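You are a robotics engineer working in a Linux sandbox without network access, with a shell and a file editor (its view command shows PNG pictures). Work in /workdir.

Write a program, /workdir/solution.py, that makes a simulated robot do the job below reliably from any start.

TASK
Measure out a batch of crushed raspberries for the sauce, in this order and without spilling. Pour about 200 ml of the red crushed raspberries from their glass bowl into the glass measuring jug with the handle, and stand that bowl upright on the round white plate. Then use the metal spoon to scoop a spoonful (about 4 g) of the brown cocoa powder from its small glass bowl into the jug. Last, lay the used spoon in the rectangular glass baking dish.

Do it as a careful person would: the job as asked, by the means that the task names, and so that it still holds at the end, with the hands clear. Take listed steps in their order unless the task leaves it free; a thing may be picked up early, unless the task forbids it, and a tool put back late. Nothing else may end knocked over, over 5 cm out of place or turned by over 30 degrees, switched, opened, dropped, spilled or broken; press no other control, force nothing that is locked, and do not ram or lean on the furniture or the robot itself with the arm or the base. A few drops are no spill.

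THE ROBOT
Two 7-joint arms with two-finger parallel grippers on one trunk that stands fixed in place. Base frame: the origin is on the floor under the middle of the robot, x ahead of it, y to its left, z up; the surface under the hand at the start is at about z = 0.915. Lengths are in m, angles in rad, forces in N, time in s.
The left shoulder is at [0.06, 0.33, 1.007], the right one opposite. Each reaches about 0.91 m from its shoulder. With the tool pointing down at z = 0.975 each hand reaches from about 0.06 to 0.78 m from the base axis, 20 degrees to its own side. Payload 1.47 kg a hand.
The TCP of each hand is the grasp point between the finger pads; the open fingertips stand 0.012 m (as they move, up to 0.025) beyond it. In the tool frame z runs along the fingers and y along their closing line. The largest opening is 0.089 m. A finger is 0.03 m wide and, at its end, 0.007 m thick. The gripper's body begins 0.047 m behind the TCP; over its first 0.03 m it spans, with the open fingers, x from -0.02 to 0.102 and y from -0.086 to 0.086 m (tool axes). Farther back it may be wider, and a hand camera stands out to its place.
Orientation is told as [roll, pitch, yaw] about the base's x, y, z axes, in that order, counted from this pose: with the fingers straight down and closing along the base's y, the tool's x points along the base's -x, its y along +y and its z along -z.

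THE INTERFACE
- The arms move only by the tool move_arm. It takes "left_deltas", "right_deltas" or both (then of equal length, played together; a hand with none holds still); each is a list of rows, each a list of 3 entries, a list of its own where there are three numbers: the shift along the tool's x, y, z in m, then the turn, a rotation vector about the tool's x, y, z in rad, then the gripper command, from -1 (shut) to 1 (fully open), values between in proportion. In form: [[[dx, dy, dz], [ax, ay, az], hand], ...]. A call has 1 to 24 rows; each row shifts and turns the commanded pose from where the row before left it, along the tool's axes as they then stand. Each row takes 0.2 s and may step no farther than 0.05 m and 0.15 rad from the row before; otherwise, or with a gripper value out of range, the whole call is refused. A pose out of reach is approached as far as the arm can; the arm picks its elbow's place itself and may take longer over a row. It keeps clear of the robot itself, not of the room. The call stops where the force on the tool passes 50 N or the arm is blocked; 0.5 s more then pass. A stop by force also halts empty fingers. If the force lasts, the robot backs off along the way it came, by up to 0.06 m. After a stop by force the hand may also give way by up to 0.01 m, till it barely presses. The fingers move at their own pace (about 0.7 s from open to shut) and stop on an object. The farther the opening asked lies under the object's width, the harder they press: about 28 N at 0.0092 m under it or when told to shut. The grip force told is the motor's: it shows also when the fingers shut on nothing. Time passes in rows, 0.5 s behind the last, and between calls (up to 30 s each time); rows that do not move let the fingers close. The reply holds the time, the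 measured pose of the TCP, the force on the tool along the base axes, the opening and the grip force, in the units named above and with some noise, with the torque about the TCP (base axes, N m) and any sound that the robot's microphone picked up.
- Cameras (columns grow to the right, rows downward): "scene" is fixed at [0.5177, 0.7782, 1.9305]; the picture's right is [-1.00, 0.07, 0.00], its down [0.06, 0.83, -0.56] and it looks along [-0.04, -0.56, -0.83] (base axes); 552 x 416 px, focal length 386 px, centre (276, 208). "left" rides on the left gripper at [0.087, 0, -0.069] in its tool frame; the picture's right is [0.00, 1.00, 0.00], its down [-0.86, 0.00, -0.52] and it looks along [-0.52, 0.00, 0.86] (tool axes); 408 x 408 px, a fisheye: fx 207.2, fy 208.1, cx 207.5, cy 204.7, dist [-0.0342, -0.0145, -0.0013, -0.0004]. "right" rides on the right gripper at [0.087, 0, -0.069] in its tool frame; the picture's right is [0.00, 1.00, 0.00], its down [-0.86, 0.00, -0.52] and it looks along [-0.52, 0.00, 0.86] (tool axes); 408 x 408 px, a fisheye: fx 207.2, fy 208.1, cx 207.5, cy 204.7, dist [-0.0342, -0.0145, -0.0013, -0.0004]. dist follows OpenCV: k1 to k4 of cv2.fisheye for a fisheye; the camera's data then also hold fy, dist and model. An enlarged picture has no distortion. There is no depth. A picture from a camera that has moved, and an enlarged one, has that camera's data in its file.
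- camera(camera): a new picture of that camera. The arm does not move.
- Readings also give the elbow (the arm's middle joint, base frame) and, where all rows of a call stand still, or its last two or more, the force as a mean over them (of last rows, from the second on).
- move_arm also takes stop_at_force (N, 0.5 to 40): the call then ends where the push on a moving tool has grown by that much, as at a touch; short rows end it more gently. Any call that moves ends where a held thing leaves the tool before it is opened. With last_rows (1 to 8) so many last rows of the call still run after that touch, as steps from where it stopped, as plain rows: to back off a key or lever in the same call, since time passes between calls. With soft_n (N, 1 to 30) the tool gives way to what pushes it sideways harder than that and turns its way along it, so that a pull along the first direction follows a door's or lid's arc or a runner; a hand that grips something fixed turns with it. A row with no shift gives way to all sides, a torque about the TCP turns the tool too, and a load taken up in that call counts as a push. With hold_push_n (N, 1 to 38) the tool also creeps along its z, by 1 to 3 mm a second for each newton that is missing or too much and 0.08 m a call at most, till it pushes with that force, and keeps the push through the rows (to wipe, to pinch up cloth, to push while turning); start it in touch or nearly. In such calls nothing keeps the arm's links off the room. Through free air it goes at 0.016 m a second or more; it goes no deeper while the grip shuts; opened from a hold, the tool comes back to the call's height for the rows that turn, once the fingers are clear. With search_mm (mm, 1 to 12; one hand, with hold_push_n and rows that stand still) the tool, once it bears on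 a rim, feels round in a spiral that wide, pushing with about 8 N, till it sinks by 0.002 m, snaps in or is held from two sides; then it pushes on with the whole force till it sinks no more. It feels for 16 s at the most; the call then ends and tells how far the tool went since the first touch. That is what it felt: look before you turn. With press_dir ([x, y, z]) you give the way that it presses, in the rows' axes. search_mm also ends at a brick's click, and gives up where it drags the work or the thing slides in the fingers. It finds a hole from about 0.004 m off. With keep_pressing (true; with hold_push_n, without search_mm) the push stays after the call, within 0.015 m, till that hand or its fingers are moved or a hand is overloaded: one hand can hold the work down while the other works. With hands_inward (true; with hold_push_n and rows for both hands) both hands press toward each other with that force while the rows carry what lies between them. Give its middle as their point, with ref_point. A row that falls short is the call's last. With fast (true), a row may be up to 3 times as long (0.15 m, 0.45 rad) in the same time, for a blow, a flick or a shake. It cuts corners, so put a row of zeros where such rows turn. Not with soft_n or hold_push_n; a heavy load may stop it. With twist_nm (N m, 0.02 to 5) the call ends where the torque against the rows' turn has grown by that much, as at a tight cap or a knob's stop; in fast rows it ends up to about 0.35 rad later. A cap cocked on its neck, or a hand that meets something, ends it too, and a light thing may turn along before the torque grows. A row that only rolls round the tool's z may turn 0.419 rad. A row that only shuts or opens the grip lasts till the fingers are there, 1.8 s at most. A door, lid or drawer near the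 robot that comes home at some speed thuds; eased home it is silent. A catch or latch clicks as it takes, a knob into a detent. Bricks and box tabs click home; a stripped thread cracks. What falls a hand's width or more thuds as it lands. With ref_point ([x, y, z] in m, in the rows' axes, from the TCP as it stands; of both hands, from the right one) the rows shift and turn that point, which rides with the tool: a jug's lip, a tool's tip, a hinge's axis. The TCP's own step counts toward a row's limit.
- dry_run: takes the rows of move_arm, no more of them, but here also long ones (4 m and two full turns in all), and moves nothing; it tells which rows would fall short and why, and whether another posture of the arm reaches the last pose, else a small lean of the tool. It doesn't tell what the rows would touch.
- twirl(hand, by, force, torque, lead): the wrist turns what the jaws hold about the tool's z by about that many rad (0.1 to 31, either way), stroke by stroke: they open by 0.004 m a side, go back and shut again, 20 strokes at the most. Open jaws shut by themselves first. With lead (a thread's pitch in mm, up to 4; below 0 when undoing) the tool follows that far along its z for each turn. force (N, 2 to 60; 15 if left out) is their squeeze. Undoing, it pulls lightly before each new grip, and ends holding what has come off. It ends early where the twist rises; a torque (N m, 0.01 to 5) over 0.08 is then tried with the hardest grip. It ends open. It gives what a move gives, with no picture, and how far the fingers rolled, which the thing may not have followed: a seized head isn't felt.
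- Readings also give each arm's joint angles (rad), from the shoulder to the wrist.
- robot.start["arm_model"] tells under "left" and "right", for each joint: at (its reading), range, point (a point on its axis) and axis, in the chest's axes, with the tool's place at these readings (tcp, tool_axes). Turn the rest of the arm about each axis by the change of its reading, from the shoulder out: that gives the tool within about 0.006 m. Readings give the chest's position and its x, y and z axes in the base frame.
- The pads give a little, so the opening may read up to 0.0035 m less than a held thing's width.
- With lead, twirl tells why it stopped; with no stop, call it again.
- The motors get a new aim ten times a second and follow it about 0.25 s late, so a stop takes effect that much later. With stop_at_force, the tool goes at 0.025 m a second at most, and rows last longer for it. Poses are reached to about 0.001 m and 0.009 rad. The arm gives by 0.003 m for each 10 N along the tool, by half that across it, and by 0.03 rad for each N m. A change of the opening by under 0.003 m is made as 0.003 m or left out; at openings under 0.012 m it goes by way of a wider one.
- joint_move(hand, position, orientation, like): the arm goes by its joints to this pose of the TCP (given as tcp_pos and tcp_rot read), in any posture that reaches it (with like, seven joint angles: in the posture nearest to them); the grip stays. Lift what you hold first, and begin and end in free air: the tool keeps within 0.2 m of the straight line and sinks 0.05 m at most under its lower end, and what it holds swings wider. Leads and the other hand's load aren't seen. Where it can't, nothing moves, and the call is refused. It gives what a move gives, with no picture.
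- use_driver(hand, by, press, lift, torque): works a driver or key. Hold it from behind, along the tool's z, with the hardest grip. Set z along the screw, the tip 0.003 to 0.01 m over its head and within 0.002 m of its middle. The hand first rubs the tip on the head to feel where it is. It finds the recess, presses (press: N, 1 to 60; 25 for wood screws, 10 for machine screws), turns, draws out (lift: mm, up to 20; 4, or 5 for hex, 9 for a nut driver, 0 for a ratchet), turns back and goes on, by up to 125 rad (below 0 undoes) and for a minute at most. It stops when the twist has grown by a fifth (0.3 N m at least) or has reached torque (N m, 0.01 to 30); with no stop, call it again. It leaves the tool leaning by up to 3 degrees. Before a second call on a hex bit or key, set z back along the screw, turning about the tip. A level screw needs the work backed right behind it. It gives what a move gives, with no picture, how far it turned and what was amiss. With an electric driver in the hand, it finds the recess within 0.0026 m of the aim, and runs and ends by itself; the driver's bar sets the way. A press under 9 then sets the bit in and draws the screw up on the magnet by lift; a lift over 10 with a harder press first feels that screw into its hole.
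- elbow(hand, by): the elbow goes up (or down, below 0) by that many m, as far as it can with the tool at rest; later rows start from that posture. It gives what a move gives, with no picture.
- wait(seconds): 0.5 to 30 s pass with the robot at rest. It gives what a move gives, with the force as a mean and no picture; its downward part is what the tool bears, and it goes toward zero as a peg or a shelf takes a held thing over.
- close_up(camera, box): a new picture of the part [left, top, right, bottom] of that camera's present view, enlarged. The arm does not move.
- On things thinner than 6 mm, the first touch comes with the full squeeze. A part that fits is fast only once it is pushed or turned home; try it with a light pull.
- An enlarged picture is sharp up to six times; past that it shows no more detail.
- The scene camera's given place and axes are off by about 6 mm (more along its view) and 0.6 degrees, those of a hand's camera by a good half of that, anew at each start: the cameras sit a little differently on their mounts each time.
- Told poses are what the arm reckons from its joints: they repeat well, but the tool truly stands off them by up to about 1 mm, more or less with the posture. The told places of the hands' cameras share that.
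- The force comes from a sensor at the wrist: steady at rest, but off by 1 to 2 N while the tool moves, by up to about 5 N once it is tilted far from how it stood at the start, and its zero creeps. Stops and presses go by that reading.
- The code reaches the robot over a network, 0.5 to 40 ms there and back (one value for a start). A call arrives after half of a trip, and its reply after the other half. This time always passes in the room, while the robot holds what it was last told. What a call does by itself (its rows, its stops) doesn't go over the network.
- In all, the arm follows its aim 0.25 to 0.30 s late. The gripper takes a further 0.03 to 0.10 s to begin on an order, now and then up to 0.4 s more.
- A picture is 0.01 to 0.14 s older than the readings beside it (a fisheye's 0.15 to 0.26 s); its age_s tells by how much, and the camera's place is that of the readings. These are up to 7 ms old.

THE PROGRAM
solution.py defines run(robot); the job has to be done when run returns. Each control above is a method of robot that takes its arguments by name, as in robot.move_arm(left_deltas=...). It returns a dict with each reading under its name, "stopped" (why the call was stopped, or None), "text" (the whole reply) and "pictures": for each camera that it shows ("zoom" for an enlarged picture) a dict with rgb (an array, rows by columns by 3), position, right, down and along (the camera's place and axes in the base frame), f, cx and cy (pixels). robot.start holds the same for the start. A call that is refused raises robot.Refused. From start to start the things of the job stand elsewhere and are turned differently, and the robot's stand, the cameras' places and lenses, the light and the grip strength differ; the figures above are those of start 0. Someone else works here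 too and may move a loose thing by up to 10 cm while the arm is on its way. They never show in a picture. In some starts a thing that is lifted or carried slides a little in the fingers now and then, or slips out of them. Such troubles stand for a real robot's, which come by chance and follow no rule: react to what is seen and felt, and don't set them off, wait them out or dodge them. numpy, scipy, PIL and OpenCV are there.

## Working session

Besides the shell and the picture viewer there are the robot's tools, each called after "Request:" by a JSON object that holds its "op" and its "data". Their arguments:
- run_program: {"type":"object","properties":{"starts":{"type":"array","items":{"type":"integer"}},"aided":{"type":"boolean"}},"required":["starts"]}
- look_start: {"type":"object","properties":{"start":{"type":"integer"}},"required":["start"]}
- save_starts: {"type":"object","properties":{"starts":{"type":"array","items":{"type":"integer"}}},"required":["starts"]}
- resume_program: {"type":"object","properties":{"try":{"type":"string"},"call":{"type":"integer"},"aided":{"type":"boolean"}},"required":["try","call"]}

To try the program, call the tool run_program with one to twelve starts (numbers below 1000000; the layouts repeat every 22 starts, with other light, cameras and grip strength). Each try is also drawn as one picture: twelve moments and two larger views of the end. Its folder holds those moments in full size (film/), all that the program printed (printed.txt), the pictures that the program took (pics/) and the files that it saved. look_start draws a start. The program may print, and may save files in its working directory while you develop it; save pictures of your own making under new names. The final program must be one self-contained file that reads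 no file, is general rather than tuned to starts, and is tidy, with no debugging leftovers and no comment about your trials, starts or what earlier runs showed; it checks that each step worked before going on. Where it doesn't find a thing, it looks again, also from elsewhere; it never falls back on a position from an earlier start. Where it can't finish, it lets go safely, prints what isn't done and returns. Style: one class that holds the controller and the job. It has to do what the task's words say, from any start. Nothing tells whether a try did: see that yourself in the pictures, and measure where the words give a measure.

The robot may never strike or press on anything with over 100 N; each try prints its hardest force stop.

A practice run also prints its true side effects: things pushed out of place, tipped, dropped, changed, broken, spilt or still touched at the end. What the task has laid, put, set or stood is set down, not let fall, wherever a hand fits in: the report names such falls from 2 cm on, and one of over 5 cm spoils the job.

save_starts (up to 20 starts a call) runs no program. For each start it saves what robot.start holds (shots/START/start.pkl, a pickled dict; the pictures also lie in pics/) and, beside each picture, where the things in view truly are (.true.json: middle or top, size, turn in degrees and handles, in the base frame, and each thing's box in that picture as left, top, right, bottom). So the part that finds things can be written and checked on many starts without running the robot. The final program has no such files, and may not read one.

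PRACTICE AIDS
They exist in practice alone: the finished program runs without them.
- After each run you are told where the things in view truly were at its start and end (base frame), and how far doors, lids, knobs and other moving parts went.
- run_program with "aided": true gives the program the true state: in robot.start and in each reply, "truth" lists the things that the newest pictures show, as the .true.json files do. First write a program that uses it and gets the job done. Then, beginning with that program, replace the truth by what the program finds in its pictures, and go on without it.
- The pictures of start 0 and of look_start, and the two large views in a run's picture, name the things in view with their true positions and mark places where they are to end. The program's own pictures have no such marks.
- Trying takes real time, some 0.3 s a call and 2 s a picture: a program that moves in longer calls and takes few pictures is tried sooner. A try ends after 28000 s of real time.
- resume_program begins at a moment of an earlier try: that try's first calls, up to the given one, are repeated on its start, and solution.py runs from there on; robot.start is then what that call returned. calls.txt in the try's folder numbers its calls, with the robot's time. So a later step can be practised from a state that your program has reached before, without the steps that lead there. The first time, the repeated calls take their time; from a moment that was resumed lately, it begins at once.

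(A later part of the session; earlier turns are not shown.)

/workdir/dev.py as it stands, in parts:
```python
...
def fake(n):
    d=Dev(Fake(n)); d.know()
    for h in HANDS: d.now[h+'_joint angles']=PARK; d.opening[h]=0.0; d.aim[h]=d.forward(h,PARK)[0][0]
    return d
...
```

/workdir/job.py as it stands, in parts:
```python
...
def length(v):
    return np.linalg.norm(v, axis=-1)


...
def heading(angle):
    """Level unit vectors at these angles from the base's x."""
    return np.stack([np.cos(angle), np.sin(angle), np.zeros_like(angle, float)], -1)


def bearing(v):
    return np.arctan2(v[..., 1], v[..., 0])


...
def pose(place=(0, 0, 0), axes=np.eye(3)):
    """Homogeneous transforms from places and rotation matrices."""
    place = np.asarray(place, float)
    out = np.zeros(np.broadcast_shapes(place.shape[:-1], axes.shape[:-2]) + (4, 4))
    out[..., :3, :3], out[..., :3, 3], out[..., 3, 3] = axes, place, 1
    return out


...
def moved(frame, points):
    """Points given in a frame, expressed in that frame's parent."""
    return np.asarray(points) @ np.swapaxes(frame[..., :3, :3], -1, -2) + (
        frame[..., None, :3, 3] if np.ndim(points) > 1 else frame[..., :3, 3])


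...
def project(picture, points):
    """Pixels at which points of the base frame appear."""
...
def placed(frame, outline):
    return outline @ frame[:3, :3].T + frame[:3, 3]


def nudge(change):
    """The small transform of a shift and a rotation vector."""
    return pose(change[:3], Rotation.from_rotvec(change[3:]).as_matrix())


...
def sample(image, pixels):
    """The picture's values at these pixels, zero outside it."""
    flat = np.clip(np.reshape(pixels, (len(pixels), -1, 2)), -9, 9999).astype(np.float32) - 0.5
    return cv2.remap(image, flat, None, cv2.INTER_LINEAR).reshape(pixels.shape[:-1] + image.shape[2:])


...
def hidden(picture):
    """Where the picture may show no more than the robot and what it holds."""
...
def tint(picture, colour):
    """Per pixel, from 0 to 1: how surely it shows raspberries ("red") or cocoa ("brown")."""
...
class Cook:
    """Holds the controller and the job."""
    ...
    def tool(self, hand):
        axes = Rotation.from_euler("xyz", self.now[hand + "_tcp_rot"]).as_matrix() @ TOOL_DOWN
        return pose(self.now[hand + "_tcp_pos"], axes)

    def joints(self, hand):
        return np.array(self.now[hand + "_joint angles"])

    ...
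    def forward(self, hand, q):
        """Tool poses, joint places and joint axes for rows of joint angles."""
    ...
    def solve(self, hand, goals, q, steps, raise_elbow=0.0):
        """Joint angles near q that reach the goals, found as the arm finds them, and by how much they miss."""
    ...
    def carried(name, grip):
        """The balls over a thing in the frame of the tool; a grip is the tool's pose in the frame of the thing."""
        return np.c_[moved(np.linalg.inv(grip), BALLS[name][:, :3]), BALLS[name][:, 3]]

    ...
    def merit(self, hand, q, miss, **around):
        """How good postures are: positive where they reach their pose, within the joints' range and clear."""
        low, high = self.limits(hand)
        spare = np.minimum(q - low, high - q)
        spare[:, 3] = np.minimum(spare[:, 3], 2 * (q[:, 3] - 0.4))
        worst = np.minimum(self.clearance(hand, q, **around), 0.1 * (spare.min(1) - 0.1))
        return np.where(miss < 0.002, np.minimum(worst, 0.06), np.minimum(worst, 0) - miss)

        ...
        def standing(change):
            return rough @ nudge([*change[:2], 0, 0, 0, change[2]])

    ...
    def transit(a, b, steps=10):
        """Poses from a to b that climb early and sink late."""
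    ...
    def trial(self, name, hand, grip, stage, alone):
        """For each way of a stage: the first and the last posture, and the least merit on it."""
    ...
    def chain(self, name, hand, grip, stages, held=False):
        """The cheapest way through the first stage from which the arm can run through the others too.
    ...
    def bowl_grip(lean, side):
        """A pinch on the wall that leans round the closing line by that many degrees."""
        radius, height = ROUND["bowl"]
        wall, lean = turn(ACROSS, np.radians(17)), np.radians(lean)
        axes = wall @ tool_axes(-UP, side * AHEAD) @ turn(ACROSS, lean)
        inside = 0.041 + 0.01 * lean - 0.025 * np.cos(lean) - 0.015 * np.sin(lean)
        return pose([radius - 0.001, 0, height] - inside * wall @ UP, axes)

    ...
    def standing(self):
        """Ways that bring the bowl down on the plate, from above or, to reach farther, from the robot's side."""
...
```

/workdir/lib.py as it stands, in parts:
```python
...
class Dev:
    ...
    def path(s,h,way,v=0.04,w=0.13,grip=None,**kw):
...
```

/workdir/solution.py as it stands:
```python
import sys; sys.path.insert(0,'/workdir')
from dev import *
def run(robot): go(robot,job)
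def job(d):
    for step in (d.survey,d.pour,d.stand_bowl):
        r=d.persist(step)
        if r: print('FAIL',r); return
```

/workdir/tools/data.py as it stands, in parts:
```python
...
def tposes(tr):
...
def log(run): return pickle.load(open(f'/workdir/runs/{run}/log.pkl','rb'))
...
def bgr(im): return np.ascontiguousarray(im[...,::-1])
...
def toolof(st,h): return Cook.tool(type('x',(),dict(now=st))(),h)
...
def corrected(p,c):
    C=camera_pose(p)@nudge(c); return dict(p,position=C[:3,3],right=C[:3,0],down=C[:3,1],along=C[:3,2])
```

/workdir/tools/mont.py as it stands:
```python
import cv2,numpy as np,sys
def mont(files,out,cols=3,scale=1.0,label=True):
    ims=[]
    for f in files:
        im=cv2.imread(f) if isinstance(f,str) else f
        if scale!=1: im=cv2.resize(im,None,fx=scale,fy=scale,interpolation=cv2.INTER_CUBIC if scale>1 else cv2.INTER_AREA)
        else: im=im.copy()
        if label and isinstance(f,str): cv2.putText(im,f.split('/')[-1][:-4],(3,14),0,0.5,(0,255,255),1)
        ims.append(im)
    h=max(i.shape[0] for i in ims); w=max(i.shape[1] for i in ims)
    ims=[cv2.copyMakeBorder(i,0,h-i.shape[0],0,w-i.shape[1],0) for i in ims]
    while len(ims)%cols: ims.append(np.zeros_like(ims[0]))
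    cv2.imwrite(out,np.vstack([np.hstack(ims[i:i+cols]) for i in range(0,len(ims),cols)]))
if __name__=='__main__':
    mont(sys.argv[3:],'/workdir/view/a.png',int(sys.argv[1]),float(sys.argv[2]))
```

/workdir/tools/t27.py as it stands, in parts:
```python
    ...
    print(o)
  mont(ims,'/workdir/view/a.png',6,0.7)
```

```bash
cd /workdir/tools && cat > t30.py <<'E'
from data import *
import sys
# own-camera-only in-hand fit vs truth
for run in sys.argv[1:]:
    L=log(run); print(run)
    first=None
    for i,e in enumerate(L):
        if e['tag']=='ih_bowl' and e['kind']!='zoom' and e['cam'] in HANDS:
            h=e['cam']; st=e['state']
            if st[h+'_gripper_width']>0.02 or st[h+'_gripper_width']<0.002: continue
            T=toolof(st,h); t=e['truth']['empty glass bowl']
            out=[]
            for lean in (0,12,22,30,38,46):
              for side in (1,-1):
                g=Cook.bowl_grip(lean,side); B=T@np.linalg.inv(g)
                out.append((length(moved(B,[0,0,0.0395])-t['centre']),lean,side,g))
            _,lean,side,g=min(out,key=lambda o:o[0])
            B=T@np.linalg.inv(g); piv=g[:3,3]
            p=dict(e['pic'],opening=st[h+'_gripper_width'],doubt=0.002)
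            slid=lambda c: pose(piv)@nudge(c)@pose(-piv)
            c,sc=fit([p],lambda c:placed(B@slid(c),OUTLINES['bowl']),[0.0015,0.003,0.003,0.06,0.06,0],blur=0.0008)
            N=B@slid(c); true_local=moved(np.linalg.inv(B),t['centre'])-[0,0,0.0395]
            print(i,int(st['clock']),lean,side,'true loc',(true_local*1000).round(1),'est loc',((moved(slid(c),[0,0,0.0395])-[0,0,0.0395])*1000).round(1),'c',(c[:3]*1000).round(1),np.degrees(c[3:5]).round(1),'tilt',round(float(np.degrees(np.arccos(N[2,2]))),1),t['tilt'],'sc',sc.round(2))
E
python t30.py 030_start198 030_start203 030_start209
```

```text
030_start198
42 73 0 -1 true loc [-1.3 -0.1  3.4] est loc [-1.6  2.1  5.6] c [-1.   2.   3.3] [0.2 1.6] tilt 0.6 0 sc [0.58]
48 76 0 -1 true loc [-0.8 -0.4  3.5] est loc [-1.4  1.5  5.8] c [-0.7  1.6  3.3] [-0.2  1.7] tilt 0.3 0 sc [0.57]
54 91 0 -1 true loc [-1.  -0.3  2.9] est loc [-1.7 -0.6  5.4] c [-0.6 -0.9  1.2] [0.8 2.9] tilt 48.8 50 sc [0.62]
59 99 0 -1 true loc [-1.   0.2  3.1] est loc [-1.1 -0.3  5.8] c [-0.  -0.6  1.7] [1.  2.8] tilt 53.8 55 sc [0.62]
64 104 0 -1 true loc [ 0.2 -0.2  2.9] est loc [-1.1  0.8  5.2] c [-0.4  0.9  2.8] [-0.2  1.7] tilt 1.9 2 sc [0.53]
70 109 0 -1 true loc [-1.7 -0.2 -1.9] est loc [-0.4  3.   0.6] c [ 0.3  2.5 -1.9] [1.3 1.7] tilt 1.8 2 sc [0.56]
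73 109 0 -1 true loc [-1.7 -0.2 -1.9] est loc [-0.4  3.   0.6] c [ 0.3  2.5 -1.9] [1.3 1.7] tilt 1.8 2 sc [0.57]
76 110 0 -1 true loc [-2.3 -0.1 -1.1] est loc [-0.6  3.   1.6] c [ 0.1  2.6 -0.7] [0.9 1.7] tilt 1.7 2 sc [0.56]
79 119 0 -1 true loc [-3.1 -0.6 -5.2] est loc [-0.1  2.6 -2.2] c [ 0.3  2.3 -3.6] [0.7 1. ] tilt 2.2 2 sc [0.64]
94 156 0 1 true loc [-0.8 -1.1  2.2] est loc [-1.3  3.4  3.3] c [-0.3  2.8 -0.7] [1.4 2.7] tilt 2.2 1 sc [0.6]
100 161 0 1 true loc [ 0.6 -1.5  2.7] est loc [-1.5 -2.   5.9] c [-0.8 -1.9  3.4] [-0.1  1.8] tilt 0.9 1 sc [0.7]
103 161 0 1 true loc [ 0.6 -1.5  2.7] est loc [-1.5 -1.8  5.9] c [-0.8 -1.7  3.4] [-0.   1.7] tilt 0.9 1 sc [0.7]
106 163 0 1 true loc [-0.4 -0.5  2.8] est loc [-1.6 -0.6  6.2] c [-1.  -0.7  3.9] [0.1 1.6] tilt 1.0 1 sc [0.7]
109 169 0 1 true loc [-0.8 -1.1  2.8] est loc [-1.3 -0.8  6.6] c [-0.8 -0.9  4.9] [0.2 1.2] tilt 3.9 4 sc [0.64]
124 201 0 1 true loc [-1.8 -0.7 -1.9] est loc [-1.  -3.5  2.3] c [-1.1 -3.2  2.7] [-0.6 -0.2] tilt 1.8 3 sc [0.66]
127 202 0 1 true loc [-1.8 -1.  -1.8] est loc [-0.9 -2.3 -0.1] c [-0.6 -2.  -1.3] [-0.9  0.8] tilt 0.8 3 sc [0.66]
130 207 0 1 true loc [-1.8 -0.7 -1.1] est loc [-1.2 -0.6  3.3] c [-0.7 -1.2  1.6] [1.7 1.2] tilt 3.3 4 sc [0.73]
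145 237 0 1 true loc [-1.7  2.   1.6] est loc [-2.  -1.   4.4] c [-1.3 -0.8  2. ] [-0.4  1.7] tilt 1.6 1 sc [0.62]
151 243 0 1 true loc [-3.4  0.8 -0.5] est loc [-1.4 -1.6  3.2] c [-0.7 -0.6  0.6] [-2.4  1.9] tilt 2.1 2 sc [0.65]
030_start203
39 75 0 -1 true loc [-0.4 -1.6  3. ] est loc [-0.9 -1.4  3. ] c [-0.4 -1.2  0.9] [-0.6  1.4] tilt 0.7 1 sc [0.65]
45 78 0 -1 true loc [ 0.4 -1.2  3.8] est loc [-1.  -1.   1.6] c [-0.4 -0.8 -0.6] [-0.5  1.5] tilt 0.6 1 sc [0.67]
51 92 0 -1 true loc [-0.1 -1.2  3.8] est loc [-0.2 -3.7  1.2] c [ 0.4 -3.6 -1.2] [-0.2  1.6] tilt 44.8 45 sc [0.58]
56 100 0 -1 true loc [-0.1 -2.   4. ] est loc [-0.4 -3.6  1.7] c [ 0.3 -3.6 -0.8] [-0.1  1.7] tilt 48.7 49 sc [0.6]
61 109 0 -1 true loc [-0.9 -1.9  3.7] est loc [ 0.1 -3.4  1.8] c [ 0.7 -3.4 -0.2] [0.1 1.5] tilt 52.0 52 sc [0.54]
66 113 0 -1 true loc [-0.  -0.9  4.3] est loc [-1.1 -0.5  2.3] c [-0.4 -0.2 -0.2] [-0.7  1.7] tilt 2.4 2 sc [0.65]
69 118 0 -1 true loc [-0.7 -1.2  2.9] est loc [-2.   0.9  1. ] c [-1.   1.4 -2.8] [-1.3  2.6] tilt 1.5 2 sc [0.65]
84 160 12 -1 true loc [-0.3 -1.1  3.4] est loc [ 0.4 -2.   1.2] c [ 1.4 -2.  -2.4] [0.  2.5] tilt 0.7 1 sc [0.68]
87 162 12 -1 true loc [-0.1 -1.2  3.9] est loc [ 0.1 -1.7  1.3] c [ 1.2 -1.7 -2.3] [-0.   2.5] tilt 0.8 1 sc [0.67]
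90 164 12 -1 true loc [-0.  -1.4  3.7] est loc [ 0.2 -1.8  1. ] c [ 1.3 -1.9 -2.8] [0.1 2.7] tilt 0.9 1 sc [0.67]
93 165 12 -1 true loc [-0.2 -0.9  3.6] est loc [ 0.1 -1.6  1. ] c [ 1.1 -1.7 -2.7] [0.1 2.6] tilt 0.8 1 sc [0.66]
96 166 12 -1 true loc [-0.6 -0.9  3.4] est loc [ 0.1 -1.6  1. ] c [ 1.1 -1.7 -2.7] [0.2 2.6] tilt 0.8 1 sc [0.65]
99 169 12 -1 true loc [-0.3 -0.9  3. ] est loc [ 0.1 -1.4  0.6] c [ 1.2 -1.5 -3.3] [0.3 2.7] tilt 0.9 1 sc [0.65]
102 176 12 -1 true loc [-1.  -0.3  2.7] est loc [ 0.1 -0.3  0.9] c [ 1.  -0.5 -2.4] [0.5 2.3] tilt 1.2 0 sc [0.56]
117 221 12 -1 true loc [-0.8 -2.9  5.1] est loc [-1.1 -1.1  4.2] c [-0.1 -0.7  0.4] [-0.9  2.7] tilt 1.4 2 sc [0.64]
120 223 12 -1 true loc [-0.5 -3.7  5. ] est loc [ 0.1 -3.6  2.6] c [ 1.7 -3.6 -3.5] [-0.1  4.3] tilt 3.0 2 sc [0.67]
123 224 12 -1 true loc [-0.9 -3.7  5.1] est loc [-0.  -3.2  2.9] c [ 1.6 -3.2 -3.2] [0.1 4.3] tilt 2.9 2 sc [0.66]
126 225 12 -1 true loc [-0.5 -3.7  5.2] est loc [-1.2 -0.7  4. ] c [-0.1 -0.5 -0.1] [-0.7  2.8] tilt 1.5 2 sc [0.62]
129 227 12 -1 true loc [-0.8 -3.6  5. ] est loc [-0.  -3.6  2.8] c [ 1.6 -3.6 -3.3] [0.1 4.2] tilt 2.9 2 sc [0.64]
132 230 12 -1 true loc [-0.4 -3.6  4.9] est loc [ 0.  -3.4  2.7] c [ 1.6 -3.5 -3.3] [0.3 4.1] tilt 2.9 2 sc [0.64]
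135 237 12 -1 true loc [-0.5 -3.5  5.1] est loc [-1.8  0.5  3.5] c [-0.5  0.6 -1.3] [-0.2  3.3] tilt 0.1 0 sc [0.54]
150 282 12 -1 true loc [ 1.2  3.4 -4.8] est loc [ 0.8  2.8 -6.8] c [-0.5  3.  -2.7] [-0.5 -2.9] tilt 3.2 4 sc [0.57]
156 286 12 -1 true loc [ 1.7  3.7 -5.1] est loc [ 2.2  2.6 -7.6] c [ 1.1  3.  -4.3] [-0.9 -2.4] tilt 0.6 2 sc [0.65]
030_start209
42 77 0 -1 true loc [ 0.6 -4.   2.8] est loc [-0.3 -1.1  1.7] c [ 0.2 -0.8  0.2] [-0.7  1. ] tilt 0.4 0 sc [0.7]
48 81 0 -1 true loc [-0.4 -3.4  2.8] est loc [-0.5 -1.2  1.9] c [-0.1 -0.8  0.4] [-1.  1.] tilt 1.0 0 sc [0.7]
54 94 0 -1 true loc [ 0.2 -3.8  2.5] est loc [-0.2 -2.5  0.8] c [ 0.4 -2.6 -1.6] [0.1 1.6] tilt 45.0 46 sc [0.54]
59 103 0 -1 true loc [-0.  -3.6  2.6] est loc [-0.2 -2.6  1.1] c [ 0.5 -2.7 -1.4] [0.1 1.7] tilt 52.1 53 sc [0.56]
64 108 0 -1 true loc [-1.2 -3.3  3.6] est loc [-0.7 -1.2  2.7] c [-0.1 -0.7  0.5] [-1.2  1.6] tilt 2.8 2 sc [0.64]
67 116 0 -1 true loc [ 0.8 -3.5  2.7] est loc [-0.7 -0.   1.6] c [-0.3  0.2  0.2] [-0.7  0.9] tilt 2.6 3 sc [0.65]
82 154 46 1 true loc [0.6 1.  3.4] est loc [-0.3  0.1  3.2] c [ 0.5 -0.4 -0.5] [1.4 2.6] tilt 1.9 2 sc [0.58]
85 155 46 1 true loc [0.1 1.4 3.2] est loc [-0.3 -0.4  2.9] c [ 0.5 -0.9 -0.7] [1.4 2.6] tilt 2.0 2 sc [0.58]
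88 156 46 1 true loc [0.1 1.4 3.7] est loc [-0.4 -0.1  3.4] c [ 0.4 -0.6 -0.3] [1.5 2.7] tilt 2.0 2 sc [0.57]
91 157 46 1 true loc [0.1 1.4 3.9] est loc [-0.3 -0.1  3.3] c [ 0.5 -0.6 -0.5] [1.5 2.7] tilt 2.0 2 sc [0.57]
94 159 46 1 true loc [0.2 1.4 4.4] est loc [-0.3 -0.   3.3] c [ 0.5 -0.5 -0.5] [1.5 2.7] tilt 2.0 2 sc [0.56]
97 161 46 1 true loc [-0.6  0.8  3.4] est loc [-0.4 -0.2  3. ] c [ 0.4 -0.8 -0.7] [1.9 2.6] tilt 2.2 2 sc [0.56]
100 170 46 1 true loc [-0.1  1.   3.7] est loc [-0.6 -0.9  2.8] c [ 0.2 -1.6 -1. ] [2.2 2.7] tilt 2.6 1 sc [0.39]
115 213 46 1 true loc [-0.7  2.   3.4] est loc [-0.6 -1.   3.1] c [ 0.2 -1.6 -0.6] [1.9 2.6] tilt 2.5 2 sc [0.37]
121 216 46 1 true loc [0.  2.1 3.7] est loc [0.1 0.2 1.2] c [ 0.6 -0.5 -1.1] [2.3 1.6] tilt 2.2 2 sc [0.37]
```

```bash
cd /workdir/tools && cat > t31.py <<'E'
from data import *
def rebuild(run,i,lean,side,lay):
    e=log(run)[i]; d=fake(lay); d.now.update(e['state']); 
    d.robot.start['arm_model']=pickle.load(open(f'/workdir/shots/{lay}/start.pkl','rb'))['arm_model']
    for k,v in tposes(e['truth']).items(): d.things[k]=v
    for h in HANDS: d.aim[h]=d.tool(h)
    h=e['cam']; d.held='bowl'; d.hand=h; d.grip=d.first_grip=d.bowl_grip(lean,side); d.things.pop('bowl')
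    d.debug=lambda *a:None
    return d
if __name__=='__main__':
  for a in (('030_start203',84,12,-1,5),('030_start203',117,12,-1,5),('030_start209',82,46,1,11)):
    d=rebuild(*a); h=d.hand
    print(a,d.joints(h),'model err',length(d.forward(h,d.joints(h))[0][0][:3,3]-d.tool(h)[:3,3]))
    st=d.standing()
    begin,end,m=d.trial('bowl',h,d.grip,st,False); ok=np.flatnonzero(m>0.0)
    print(' trial ok',ok,m[ok].round(3))
    print(' chain',d.chain('bowl',h,d.grip,[st],True))
    for i in ok[:4]:
        q=d.joints(h)[None]; s=[]
        around=dict(load=d.carried('bowl',d.grip),opening=0.02,alone=False)
        for g in d.transit(d.aim[h],st.ways[i,0]@d.grip)+list(st.ways[i]@d.grip):
            q,miss=d.solve(h,g[None],q,5); s.append(d.merit(h,q,miss,touching=('bowl','plate','counter'),**around)[0])
        print('  ',i,(np.array(s)*1000).round(),q.round(2),end[i].round(2))
E
python t31.py
```

```text
('030_start203', 84, 12, -1, 5) [-1.824 -0.332  2.286  1.414  0.321  1.178 -1.134] model err 0.00028421328667101485
 trial ok [180 204] [0.017 0.017]
 chain (np.float64(2.6159682192456497), np.int64(204), array([ 0.3907,  0.539 ,  0.0004,  1.2302,  0.0974,  1.0226, -1.2472]))
   180 [60. 60. 60. 60. 60. 60. 60. 60. 59. 57. 57.  7. 19.] [[-2.47 -0.95  2.46  0.8   0.7   1.19 -1.44]] [ 0.39  0.86  0.    0.84  0.09  1.09 -1.24]
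   204 [60. 60. 60. 60. 60. 60. 60. 60. 58. 57. 57.  7. 19.] [[-2.47 -0.95  2.46  0.8   0.7   1.19 -1.44]] [ 0.39  0.86  0.    0.84  0.09  1.09 -1.24]
('030_start203', 117, 12, -1, 5) [-1.494 -0.328  1.937  1.525  0.38   1.168 -1.178] model err 0.0008742181459285874
 trial ok [180 204] [0.017 0.017]
 chain None
   180 [60. 60. 60. 60. 60. 60. 60. 60. 60. 60. 60.  3. 12.] [[-2.42 -1.    2.3   0.79  0.85  1.24 -1.47]] [ 0.39  0.86  0.    0.84  0.09  1.09 -1.24]
   204 [60. 60. 60. 60. 60. 60. 60. 60. 60. 60. 60.  3. 13.] [[-2.42 -0.99  2.3   0.79  0.84  1.23 -1.47]] [ 0.39  0.86  0.    0.84  0.09  1.09 -1.24]
('030_start209', 82, 46, 1, 11) [-0.497  0.164  0.614  1.672 -0.953  1.321  2.051] model err 0.000629149496521482
 trial ok [ 89 112 113 136 137 160 184 208 209] [0.002 0.009 0.003 0.009 0.003 0.014 0.015 0.015 0.001]
 chain (np.float64(2.323975376418842), np.int64(160), array([ 0.3898,  0.9084, -0.0094,  0.7356, -0.6125,  0.8631,  1.289 ]))
   89 [ 50.  60.  60.  60.  60.  60.  60.  60.  40. -11. -11.  -9. -14.] [[-0.02  1.08  0.76  0.87 -1.28  0.71  1.26]] [ 0.33  0.96 -0.06  0.94 -0.4   0.46  0.99]
   112 [52. 60. 60. 60. 60. 60. 60. 60. 60. 60. 60. -4. -7.] [[ 0.09  1.05  0.69  0.85 -1.37  0.92  1.58]] [ 0.38  0.95 -0.03  0.89 -0.71  0.69  1.45]
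   113 [ 52.  60.  60.  60.  60.  60.  60.  60.  60.  60.  60.  -7. -13.] [[-0.01  1.07  0.73  0.87 -1.25  0.7   1.26]] [ 0.31  0.96 -0.03  0.94 -0.44  0.46  1.01]
   136 [52. 60. 60. 60. 60. 60. 60. 60. 60. 60. 60. -4. -7.] [[ 0.09  1.05  0.69  0.85 -1.37  0.93  1.58]] [ 0.37  0.95 -0.    0.89 -0.74  0.7   1.45]
```

```bash
cd /workdir/tools && python - <<'E'
from data import *
ims=[]
for run in ('030_start198','030_start203','030_start209'):
    for i,e in enumerate(log(run)):
        if e['tag']=='Ljug':
            im=bgr(e['pic']['rgb']); im=cv2.resize(im,(300,300)); cv2.putText(im,f"{run[-3:]} {i} {e['cam']}",(3,16),0,0.6,(0,255,255),2); ims.append(im)
mont(ims,'/workdir/view/a.png',5,1)
E
```

```text
(no output)
```

View /workdir/view/a.png

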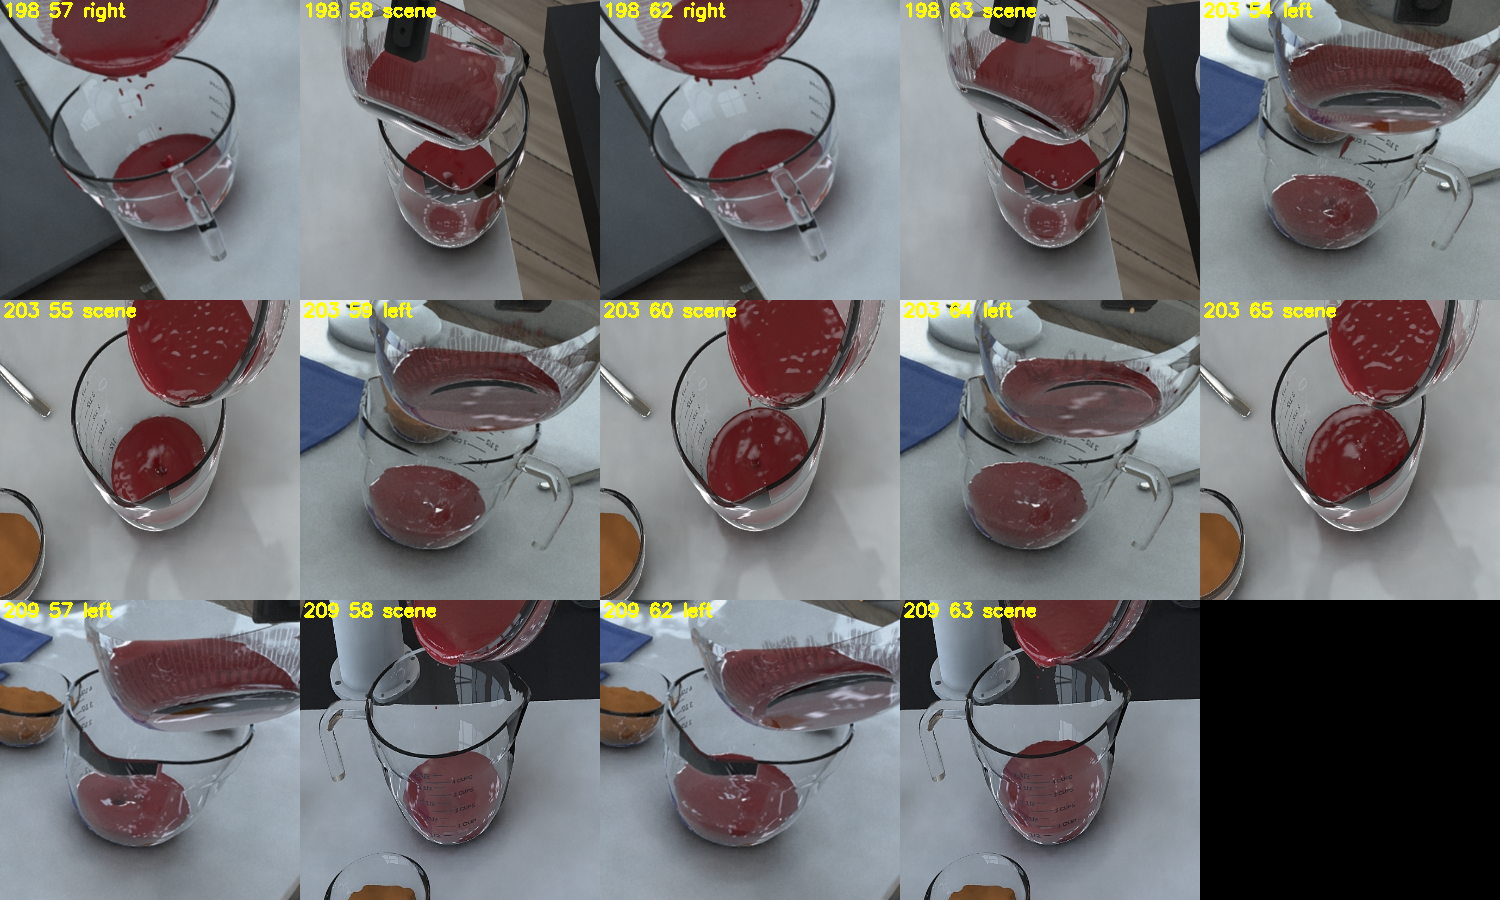

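```bash
cd /workdir/tools && cat > t32.py <<'E'
from data import *
for run,lay,hand,side in (('030_start198',0,'left',-1),('030_start203',5,'right',-1),('030_start209',11,'right',-1)):
    for i,e in enumerate(log(run)):
        if e['tag']=='Ljug':
            d=fake(lay); d.now.update(e['state'])
            for k,v in tposes(e['truth']).items(): d.things[k]=v
            for h in HANDS: d.aim[h]=d.tool(h)
            d.held='bowl'; d.hand=hand; d.grip=d.bowl_grip(0,side)
            picture=d.corrected(e['cam'],e['pic']); name='jug'
            (level, radius, widening, volume), thing = GAUGES[name], d.things[name]
            sc=length(thing[:3,3]-picture['position'])/picture['f']/0.0005
            if sc<1:
                picture["rgb"] = cv2.resize(picture["rgb"], None, fx=sc, fy=sc, interpolation=cv2.INTER_AREA)
                picture.update({key: picture[key] * sc for key in ("f", "fy", "cx", "cy") if key in picture})
            rim = OUTLINES[name][OUTLINES[name][:, 0, 2] > ROUND[name][1] - 0.004]
            rise = np.arange(-0.024, 0.024, 0.0002)[:, None, None]
            shift, scores = fit([picture], lambda shift: placed(pose([*shift, 0]) @ thing, rim), [0.003, 0.003])
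            centre = thing[:3, 3] + [*shift, 0]
            vis=sample(1 - hidden(picture).astype(np.float32), project(picture,placed(thing,rim)))
            far = heading(bearing(centre - picture["position"]) + np.radians(np.linspace(-55, 55, 41)))
            pixels = project(picture, centre + (radius + widening * rise) * far + (level + rise) * UP)
            step = -10 * ndimage.gaussian_filter1d(sample(tint(picture, "red"), pixels), 4, axis=0, order=1)
            v=sample(1 - hidden(picture).astype(np.float32), pixels)
            s0=step.mean(1)
            step = np.mean(step * v, 1)
            more = rise[step.argmax(), 0, 0]
            print(run[-3:],i,e['cam'],'tilt',e['truth']['empty glass bowl']['tilt'],(shift*1000).round(1),'rim',scores.round(2),'vis',vis.mean().round(2),'step',step.max().round(2),s0.max().round(2),'vis',v[step.argmax()].mean().round(2),round(volume + 1e6 * np.pi * more * (radius + widening * more / 2) ** 2))
E
python t32.py
```

```text
198 57 right tilt 50 [ -5.6 -10.3] rim [0.49] vis 0.9 step 0.72 0.72 vis 1.0 142
198 58 scene tilt 50 [ 0.6 -0.1] rim [0.12] vis 0.54 step 0.32 0.38 vis 0.41 171
198 62 right tilt 55 [-5.5 -9.7] rim [0.48] vis 0.89 step 0.59 0.59 vis 1.0 185
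198 63 scene tilt 55 [0.9 0.4] rim [0.13] vis 0.55 step 0.32 0.36 vis 0.42 228
203 54 left tilt 45 [-4.   3.6] rim [0.24] vis 0.62 step 0.38 0.38 vis 1.0 69
203 55 scene tilt 45 [0.7 4. ] rim [0.21] vis 0.76 step 0.32 0.32 vis 1.0 167
203 59 left tilt 49 [-3.6  4. ] rim [0.24] vis 0.65 step 0.64 0.64 vis 1.0 140
203 60 scene tilt 49 [0.5 4. ] rim [0.21] vis 0.76 step 0.3 0.3 vis 1.0 256
203 64 left tilt 52 [-4.3  3.8] rim [0.23] vis 0.63 step 0.62 0.62 vis 1.0 171
203 65 scene tilt 52 [0.4 3.8] rim [0.22] vis 0.77 step 0.25 0.25 vis 1.0 159
209 57 left tilt 46 [-2.2 -7. ] rim [0.31] vis 0.64 step 0.18 0.18 vis 1.0 107
209 58 scene tilt 46 [ 3.  -0.3] rim [0.11] vis 0.83 step 0.27 0.27 vis 1.0 72
209 62 left tilt 53 [-2.3 -7.3] rim [0.32] vis 0.71 step 0.51 0.51 vis 1.0 197
209 63 scene tilt 53 [ 2.7 -0.5] rim [0.12] vis 0.84 step 0.55 0.55 vis 1.0 155
```

```bash
cd /workdir/tools && python - <<'E'
from data import *
for run,h in (('030_start198','left'),('030_start203','right'),('030_start209','right')):
    print(run); last=None
    for i,e in enumerate(log(run)):
        s=e['state']
        k=(tuple(s[h+'_tcp_pos']))
        if k!=last and s['clock']<165 and s['clock']>40:
            print(' ',i,e['tag'],int(s['clock']),s[h+'_force'],s.get(h+'_mean force'),s[h+'_torque'],s[h+'_gripper_width'],np.round(s[h+'_tcp_rot'],1))
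        last=k
E
```

```text
030_start198
  36 ex_bowl 64 [0.0, -0.1, -0.6] [0.04, -0.35, -0.4] [-0.02, 0.01, 0.01] 0.03 [0.3 0.  2.6]
  39 ex_bowl 65 [0.2, -0.4, -0.3] [0.04, -0.35, -0.4] [0.02, 0.03, -0.01] 0.03 [0.3 0.  2.6]
  42 ih_bowl 73 [0.3, -0.3, -8.9] [0.75, 0.7, -0.45] [0.59, -0.3, 0.0] 0.008 [ 0.3 -0.   2.6]
  45 ex_jug 76 [0.2, 0.0, -8.5] [0.75, 0.7, -0.45] [0.57, -0.32, 0.0] 0.008 [ 0.3 -0.   2.6]
  51 ex_jug 80 [-0.2, 0.3, -8.1] [0.75, 0.7, -0.45] [0.41, -0.3, -0.01] 0.008 [-0.3  0.   2.6]
  54 ih_bowl 91 [-0.8, 0.9, -6.1] [-0.61, 0.84, -6.44] [0.11, -0.21, -0.08] 0.008 [-0.6  0.   2.6]
  59 ih_bowl 99 [-0.5, 0.9, -5.4] [-0.57, 0.83, -5.67] [0.03, -0.12, -0.07] 0.0076 [-0.7  0.   2.6]
  64 ih_bowl 104 [-0.1, -0.7, -5.9] [-0.57, 0.83, -5.67] [0.46, -0.23, 0.01] 0.008 [0.2 0.  2.6]
  67 ex_plate 109 [-0.2, -0.5, -6.0] [-0.57, 0.83, -5.67] [0.52, 0.17, -0.04] 0.008 [ 0.2  0.  -2.9]
  76 ih_bowl 110 [0.4, 0.0, -6.4] [0.41, -0.05, -6.37] [0.5, 0.18, -0.02] 0.008 [ 0.2  0.  -2.9]
  79 ih_bowl 119 [-0.2, -0.1, -6.3] [0.41, -0.05, -6.37] [0.44, 0.24, 0.0] 0.0076 [ 0.2  0.  -2.6]
  82 ex_bowl 137 [1.0, 0.9, -1.5] [0.38, 0.08, -0.82] [-0.22, -0.11, -0.25] 0.0304 [0.  1.3 2.3]
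  88 ex_bowl 145 [0.5, 0.1, -0.6] [0.57, 0.05, -0.56] [-0.02, 0.06, -0.01] 0.0304 [-0.3  0.   0.5]
  91 ex_bowl 146 [0.5, 0.0, -0.4] [0.57, 0.05, -0.56] [-0.02, 0.05, -0.02] 0.0304 [-0.3 -0.   0.5]
  94 ih_bowl 156 [0.6, 0.2, -6.7] [-0.26, -0.07, -0.4] [0.39, 0.33, -0.03] 0.0076 [-0.3 -0.   0.5]
  97 ex_plate 161 [0.4, -0.9, -6.7] [-0.26, -0.07, -0.4] [0.41, 0.43, -0.03] 0.0076 [-0.3 -0.   0.8]
  106 ih_bowl 163 [0.4, 0.4, -6.5] [0.52, 0.27, -6.44] [0.3, 0.42, -0.03] 0.0076 [-0.3 -0.   0.8]
030_start203
  3  44 [-0.4, 1.0, -2.8] [-0.4, 0.99, -2.72] [0.25, -0.27, -0.14] 0.0 [-0.   1.3 -2.3]
  33 ex_bowl 65 [0.0, 0.4, -0.4] [0.05, 0.49, -0.33] [-0.08, -0.01, -0.02] 0.03 [ 0.3  0.  -2.1]
  36 ex_bowl 66 [0.0, 0.7, -0.1] [0.05, 0.49, -0.33] [-0.11, 0.0, -0.03] 0.03 [ 0.3  0.  -2.1]
  39 ih_bowl 75 [0.1, 0.8, -8.6] [-1.68, 0.5, -0.32] [0.23, 0.6, -0.02] 0.0044 [ 0.3 -0.  -2.1]
  42 ex_jug 78 [0.2, 0.5, -8.3] [-1.68, 0.5, -0.32] [0.49, 0.37, -0.01] 0.0044 [ 0.3 -0.  -2.6]
  48 ex_jug 82 [0.0, 0.1, -8.6] [-1.68, 0.5, -0.32] [0.47, 0.29, 0.0] 0.0044 [-0.2  0.  -2.6]
  51 ih_bowl 92 [-0.2, 0.0, -7.9] [-0.2, 0.04, -8.12] [0.33, 0.19, 0.0] 0.0044 [-0.5 -0.  -2.6]
  56 ih_bowl 100 [-0.1, -0.1, -7.3] [-0.18, -0.1, -7.59] [0.28, 0.16, -0.02] 0.0044 [-0.6 -0.  -2.6]
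  61 ih_bowl 109 [-0.2, -0.1, -7.1] [-0.23, -0.12, -7.27] [0.26, 0.13, -0.02] 0.0044 [-0.6 -0.  -2.6]
  66 ih_bowl 113 [0.0, 0.5, -6.3] [-0.23, -0.12, -7.27] [0.38, 0.27, -0.01] 0.0044 [ 0.2 -0.  -2.6]
  69 ih_bowl 118 [-0.3, 0.9, -7.4] [-0.23, -0.12, -7.27] [0.05, 0.47, 0.01] 0.0044 [ 0.2 -0.  -1.8]
  72 ex_bowl 135 [-0.4, 1.4, -2.7] [-0.2, 0.57, -0.6] [0.23, -0.27, -0.17] 0.03 [-0.1  1.3 -2.3]
  78 ex_bowl 149 [-0.2, 0.7, -0.8] [-0.16, 0.74, -0.85] [-0.09, -0.07, -0.04] 0.03 [ 0.3  0.2 -1.5]
  81 ex_bowl 151 [-0.1, 0.7, -0.7] [-0.16, 0.74, -0.85] [-0.09, -0.05, -0.03] 0.03 [ 0.3  0.2 -1.5]
  84 ih_bowl 160 [0.0, 0.7, -7.2] [-0.74, 0.36, -1.19] [-0.07, 0.46, -0.03] 0.0088 [ 0.3  0.2 -1.5]
  87 ih_bowl 162 [0.0, 0.5, -7.0] [-0.74, 0.36, -1.19] [-0.06, 0.49, -0.02] 0.0088 [ 0.3  0.2 -1.5]
  90 ih_bowl 164 [0.0, 0.5, -7.0] [-0.74, 0.36, -1.19] [-0.07, 0.48, -0.04] 0.0088 [ 0.3  0.2 -1.5]
030_start209
  3  43 [0.3, 1.0, -0.1] [0.33, 1.04, -0.2] [-0.01, -0.04, -0.07] 0.0 [-0.   1.3 -2.3]
  36 ex_bowl 66 [0.1, 0.2, 0.0] [0.12, 0.22, 0.03] [-0.02, 0.02, -0.01] 0.03 [ 0.3 -0.  -1.8]
  39 ex_bowl 67 [0.1, -0.1, 0.1] [0.12, 0.22, 0.03] [0.01, 0.03, 0.01] 0.03 [ 0.3 -0.  -1.8]
  42 ih_bowl 77 [0.1, 0.4, -8.8] [-0.9, -0.16, -0.83] [0.11, 0.67, 0.0] 0.0051 [ 0.3 -0.  -1.8]
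  45 ex_jug 81 [0.1, 0.4, -8.6] [-0.9, -0.16, -0.83] [0.39, 0.51, -0.01] 0.0051 [ 0.3  0.  -2.4]
  51 ex_jug 84 [-0.5, 0.5, -8.6] [-0.9, -0.16, -0.83] [0.31, 0.36, -0.01] 0.0051 [-0.2 -0.  -2.4]
  54 ih_bowl 94 [-0.5, 0.9, -7.7] [-0.63, 0.91, -8.02] [0.14, 0.22, 0.01] 0.0051 [-0.5  0.  -2.4]
  59 ih_bowl 103 [-0.4, 0.5, -6.5] [-0.45, 0.74, -6.75] [0.1, 0.12, -0.01] 0.0047 [-0.6  0.  -2.4]
  64 ih_bowl 108 [-0.3, 0.2, -6.8] [-0.45, 0.74, -6.75] [0.33, 0.35, 0.0] 0.0051 [ 0.2  0.  -2.4]
  67 ih_bowl 116 [0.2, 0.1, -6.2] [-0.45, 0.74, -6.75] [0.42, 0.31, -0.01] 0.0051 [ 0.2  0.  -2.6]
  70 ex_bowl 131 [0.2, 1.0, -0.1] [0.05, 0.2, -1.26] [-0.02, -0.04, -0.09] 0.03 [-0.   1.3 -2.3]
  76 ex_bowl 143 [0.3, -0.2, -0.4] [0.25, -0.07, -0.36] [0.0, 0.04, -0.02] 0.03 [-0.4  0.8  1.3]
  79 ex_bowl 144 [-0.1, -0.2, -0.2] [0.25, -0.07, -0.36] [0.01, 0.0, 0.02] 0.03 [-0.4  0.8  1.3]
  82 ih_bowl 154 [0.2, -0.8, -6.7] [-0.46, 0.65, -0.63] [0.08, 0.54, 0.01] 0.0101 [-0.4  0.8  1.3]
  85 ih_bowl 155 [0.2, -0.1, -7.0] [-0.46, 0.65, -0.63] [-0.02, 0.52, -0.02] 0.0101 [-0.4  0.8  1.3]
  88 ih_bowl 156 [0.0, -0.3, -6.9] [-0.46, 0.65, -0.63] [0.01, 0.51, 0.01] 0.0101 [-0.4  0.8  1.3]
  91 ih_bowl 157 [0.0, -0.5, -7.0] [-0.46, 0.65, -0.63] [0.02, 0.5, 0.02] 0.0101 [-0.4  0.8  1.3]
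  94 ih_bowl 159 [0.2, -0.4, -7.1] [-0.46, 0.65, -0.63] [0.02, 0.53, 0.0] 0.0101 [-0.4  0.8  1.3]
  97 ih_bowl 161 [-0.2, -0.7, -7.1] [-0.17, -0.7, -7.14] [0.03, 0.48, 0.05] 0.0101 [-0.4  0.8  1.3]
```

```bash
cd /workdir/tools && cat ../runs/027_start199/solution.py ../runs/028_start199/solution.py | cut -c1-220; python - <<'E'
from data import *
import glob,collections,os
for r in sorted(glob.glob('/workdir/runs/02[6-9]*')):
    if os.path.exists(r+'/log.pkl'):
        L=log(os.path.basename(r)); print(os.path.basename(r),dict(collections.Counter(e['tag'] for e in L)))
E
```

```text
import sys; sys.path.insert(0,'/workdir')
from dev import *
def run(robot): go(robot,job)
POUR=True
def dump(d):
    ROUND['jug2']=(0.1,0.115); d.things['jug2']=J=d.things['jug']
    d.things['jug']=pose(d.vacated[0].mean(0)-0.02*UP)
    direction,lip=POURS.T
    st=Stage(d.pouring_pose(direction[:,None],lip[:,None],np.array([0,18,36,54,70,85,100])),1.2*(np.pi-abs(lip))**2,('jug',),True)
    i=d.bring(None,lambda:st); d.carry(st.ways[i],spin=0.2,speed=0.08); d.call('wait',seconds=20)
def job(d):
    d.keep=lambda tag: tag[:1] in 'LNB' or tag=='ex_bowl'
    d.survey()
    d.debug(*[d.err(k) for k in d.things])
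    d.hold_for("bowl",[d.pouring],[d.standing])
    if POUR:
        direction,lip=POURS[d.bring("jug",d.pouring,[d.standing])]
        other=HANDS[d.hand=='left']; J=d.things['jug'][:3,3]
        def pics(tag):
            d.tag=tag
            for c in (other,'scene'): d.enlarged(c,J+0.07*UP,0.12,0.0001)
        pics('L0')
        last=0; k=layout_of(d)%3
        for tilt in (30,46+k,(52,55,58)[k]):
            d.carry(d.pouring_pose(direction,lip,np.linspace(last,tilt,2+(tilt-last)//6)[1:]),spin=0.3 if tilt==30 else 0.1,speed=0.08); last=tilt
            if tilt>30: d.call('wait',seconds=6); pics(f'L{tilt}'); d.debug(tilt,d.true3('bowl'))
        d.carry(d.pouring_pose(direction,lip,np.linspace(last,0,8)[1:]),spin=0.4,speed=0.1); d.look_in_hand()
    J=d.things['jug']; dump(d)
    if POUR:
        d.things['jug']=J; d.things.pop('jug2'); d.park(d.hand); J=J[:3,3]; pics('Lend')
        for a,el in ((0,85),(-150,55),(-30,55),(90,55)):
            e=np.radians(el)
            if d.eye(other,J+0.05*UP+0.3*(np.cos(e)*heading(np.radians(a))+np.sin(e)*UP),J+0.06*UP) is not None:
                d.tag='N'; d.enlarged(other,J+0.07*UP,0.12,0.0001)
import sys; sys.path.insert(0,'/workdir')
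from dev import *
def run(robot): go(robot,job)
POUR=False
def dump(d):
    ROUND['jug2']=(0.1,0.115); d.things['jug2']=J=d.things['jug']
    d.things['jug']=pose(d.vacated[0].mean(0)-0.02*UP)
    direction,lip=POURS.T
    st=Stage(d.pouring_pose(direction[:,None],lip[:,None],np.array([0,18,36,54,70,85,100])),1.2*(np.pi-abs(lip))**2,('jug',),True)
    i=d.bring(None,lambda:st); d.carry(st.ways[i],spin=0.2,speed=0.08); d.call('wait',seconds=20)
def job(d):
    d.keep=lambda tag: tag[:1] in 'LNB' or tag=='ex_bowl'
    d.survey()
    d.debug(*[d.err(k) for k in d.things])
    d.hold_for("bowl",[d.pouring],[d.standing])
    if POUR:
        direction,lip=POURS[d.bring("jug",d.pouring,[d.standing])]
        other=HANDS[d.hand=='left']; J=d.things['jug'][:3,3]
        def pics(tag):
            d.tag=tag
            for c in (other,'scene'): d.enlarged(c,J+0.07*UP,0.12,0.0001)
        pics('L0')
        last=0; k=layout_of(d)%3
        for tilt in (30,46+k,(52,55,58)[k]):
            d.carry(d.pouring_pose(direction,lip,np.linspace(last,tilt,2+(tilt-last)//6)[1:]),spin=0.3 if tilt==30 else 0.1,speed=0.08); last=tilt
            if tilt>30: d.call('wait',seconds=6); pics(f'L{tilt}'); d.debug(tilt,d.true3('bowl'))
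        d.carry(d.pouring_pose(direction,lip,np.linspace(last,0,8)[1:]),spin=0.4,speed=0.1); d.look_in_hand()
    J=d.things['jug']; dump(d)
    if POUR:
        d.things['jug']=J; d.things.pop('jug2'); d.park(d.hand); J=J[:3,3]; pics('Lend')
        for a,el in ((0,85),(-150,55),(-30,55),(90,55)):
            e=np.radians(el)
            if d.eye(other,J+0.05*UP+0.3*(np.cos(e)*heading(np.radians(a))+np.sin(e)*UP),J+0.06*UP) is not None:
                d.tag='N'; d.enlarged(other,J+0.07*UP,0.12,0.0001)
026_start0 {'': 5, 'ex_bowl': 9, 'ex_cocoa': 3, 'ex_plate': 9, 'ex_jug': 6, 'ex_lamp': 3, 'ex_dish': 6, 'ex_spoon': 4, 'round': 3, 'ih_bowl': 9, 'L0': 3, 'L30': 3, 'L40': 3, 'L44': 3, 'L48': 3, 'L52': 3, 'L55': 3, 'Lend': 3}
026_start8 {'': 5, 'ex_bowl': 9, 'ex_cocoa': 3, 'ex_plate': 6, 'ex_jug': 12, 'ex_lamp': 3, 'ex_dish': 3, 'ex_spoon': 4, 'round': 3, 'ih_bowl': 12, 'L0': 3, 'L30': 3, 'L40': 3, 'L44': 3, 'L48': 3, 'L52': 3, 'L55': 3, 'Lend': 3}
027_start198 {'': 5, 'ex_bowl': 9, 'L0': 2, 'L46': 2, 'L52': 2}
027_start199 {'': 5, 'ex_bowl': 9, 'L0': 2, 'L47': 2, 'L55': 2, 'Lend': 2, 'N': 4}
027_start200 {'': 5, 'ex_bowl': 9, 'L0': 2, 'L48': 2, 'L58': 2, 'Lend': 2, 'N': 4}
027_start201 {'': 5, 'ex_bowl': 9, 'L0': 2, 'L46': 2, 'L52': 2, 'Lend': 2, 'N': 4}
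027_start202 {'': 5, 'ex_bowl': 9, 'L0': 2, 'L47': 2, 'L55': 2, 'Lend': 2, 'N': 4}
027_start203 {'': 5, 'ex_bowl': 9, 'L0': 2, 'L48': 2, 'L58': 2, 'Lend': 2, 'N': 3}
027_start204 {'': 5, 'ex_bowl': 9, 'L0': 2, 'L46': 2, 'L52': 2, 'Lend': 2, 'N': 3}
027_start205 {'': 5, 'ex_bowl': 9, 'L0': 2, 'L47': 2, 'L55': 2, 'Lend': 2, 'N': 3}
027_start206 {'': 5, 'ex_bowl': 9, 'L0': 2, 'L48': 2, 'L58': 2, 'Lend': 2, 'N': 3}
028_start199 {'': 5, 'ex_bowl': 9}
028_start200 {'': 5, 'ex_bowl': 9}
028_start201 {'': 5, 'ex_bowl': 9}
028_start202 {'': 5, 'ex_bowl': 9}
028_start203 {'': 5, 'ex_bowl': 9}
028_start204 {'': 5, 'ex_bowl': 9}
028_start205 {'': 5, 'ex_bowl': 9}
028_start206 {'': 5, 'ex_bowl': 9}
029_start206 {}
```

```bash
cd /workdir/tools && python - <<'E'
from data import *
ims=[]
for run in ['027_start%d'%n for n in range(198,207)]+['030_start209','026_start0','026_start8']:
    L=log(run); ex=[e for e in L if e['tag']=='ex_bowl' and e['cam']!='scene']
    ex=[e for e in ex if length(e['pic']['position']-e['truth']['empty glass bowl']['centre'])<0.3][:1]
    for e in ex:
        im=bgr(e['pic']['rgb']); im=cv2.resize(im,(330,330)); cv2.putText(im,f"{run[-3:]} {e['cam']} {e['kind']}",(3,16),0,0.6,(0,255,255),2); ims.append(im)
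        print(run,e['pic']['rgb'].shape,(e['pic']['position']-e['truth']['empty glass bowl']['centre']).round(3))
mont(ims,'/workdir/view/a.png',4,1)
E
ls ../runs/028_start199/; grep -l spill ../runs/02[78]*/* 2>/dev/null | head
```

```text
027_start198 (408, 408, 3) [0.135 0.062 0.163]
027_start199 (408, 408, 3) [-0.137  0.063  0.162]
027_start200 (408, 408, 3) [ 0.153 -0.013  0.163]
027_start201 (408, 408, 3) [ 0.148 -0.019  0.162]
027_start202 (408, 408, 3) [0.148 0.025 0.162]
027_start203 (408, 408, 3) [-0.067  0.138  0.16 ]
027_start204 (408, 408, 3) [-0.062  0.136  0.164]
027_start205 (408, 408, 3) [-0.064  0.132  0.161]
027_start206 (408, 408, 3) [-0.121  0.082  0.162]
030_start209 (408, 408, 3) [-0.096  0.117  0.162]
026_start0 (408, 408, 3) [0.136 0.066 0.162]
026_start8 (408, 408, 3) [-0.126  0.084  0.161]
calls.txt
debug.txt
film
film.png
log.pkl
pics
printed.txt
solution.py
```

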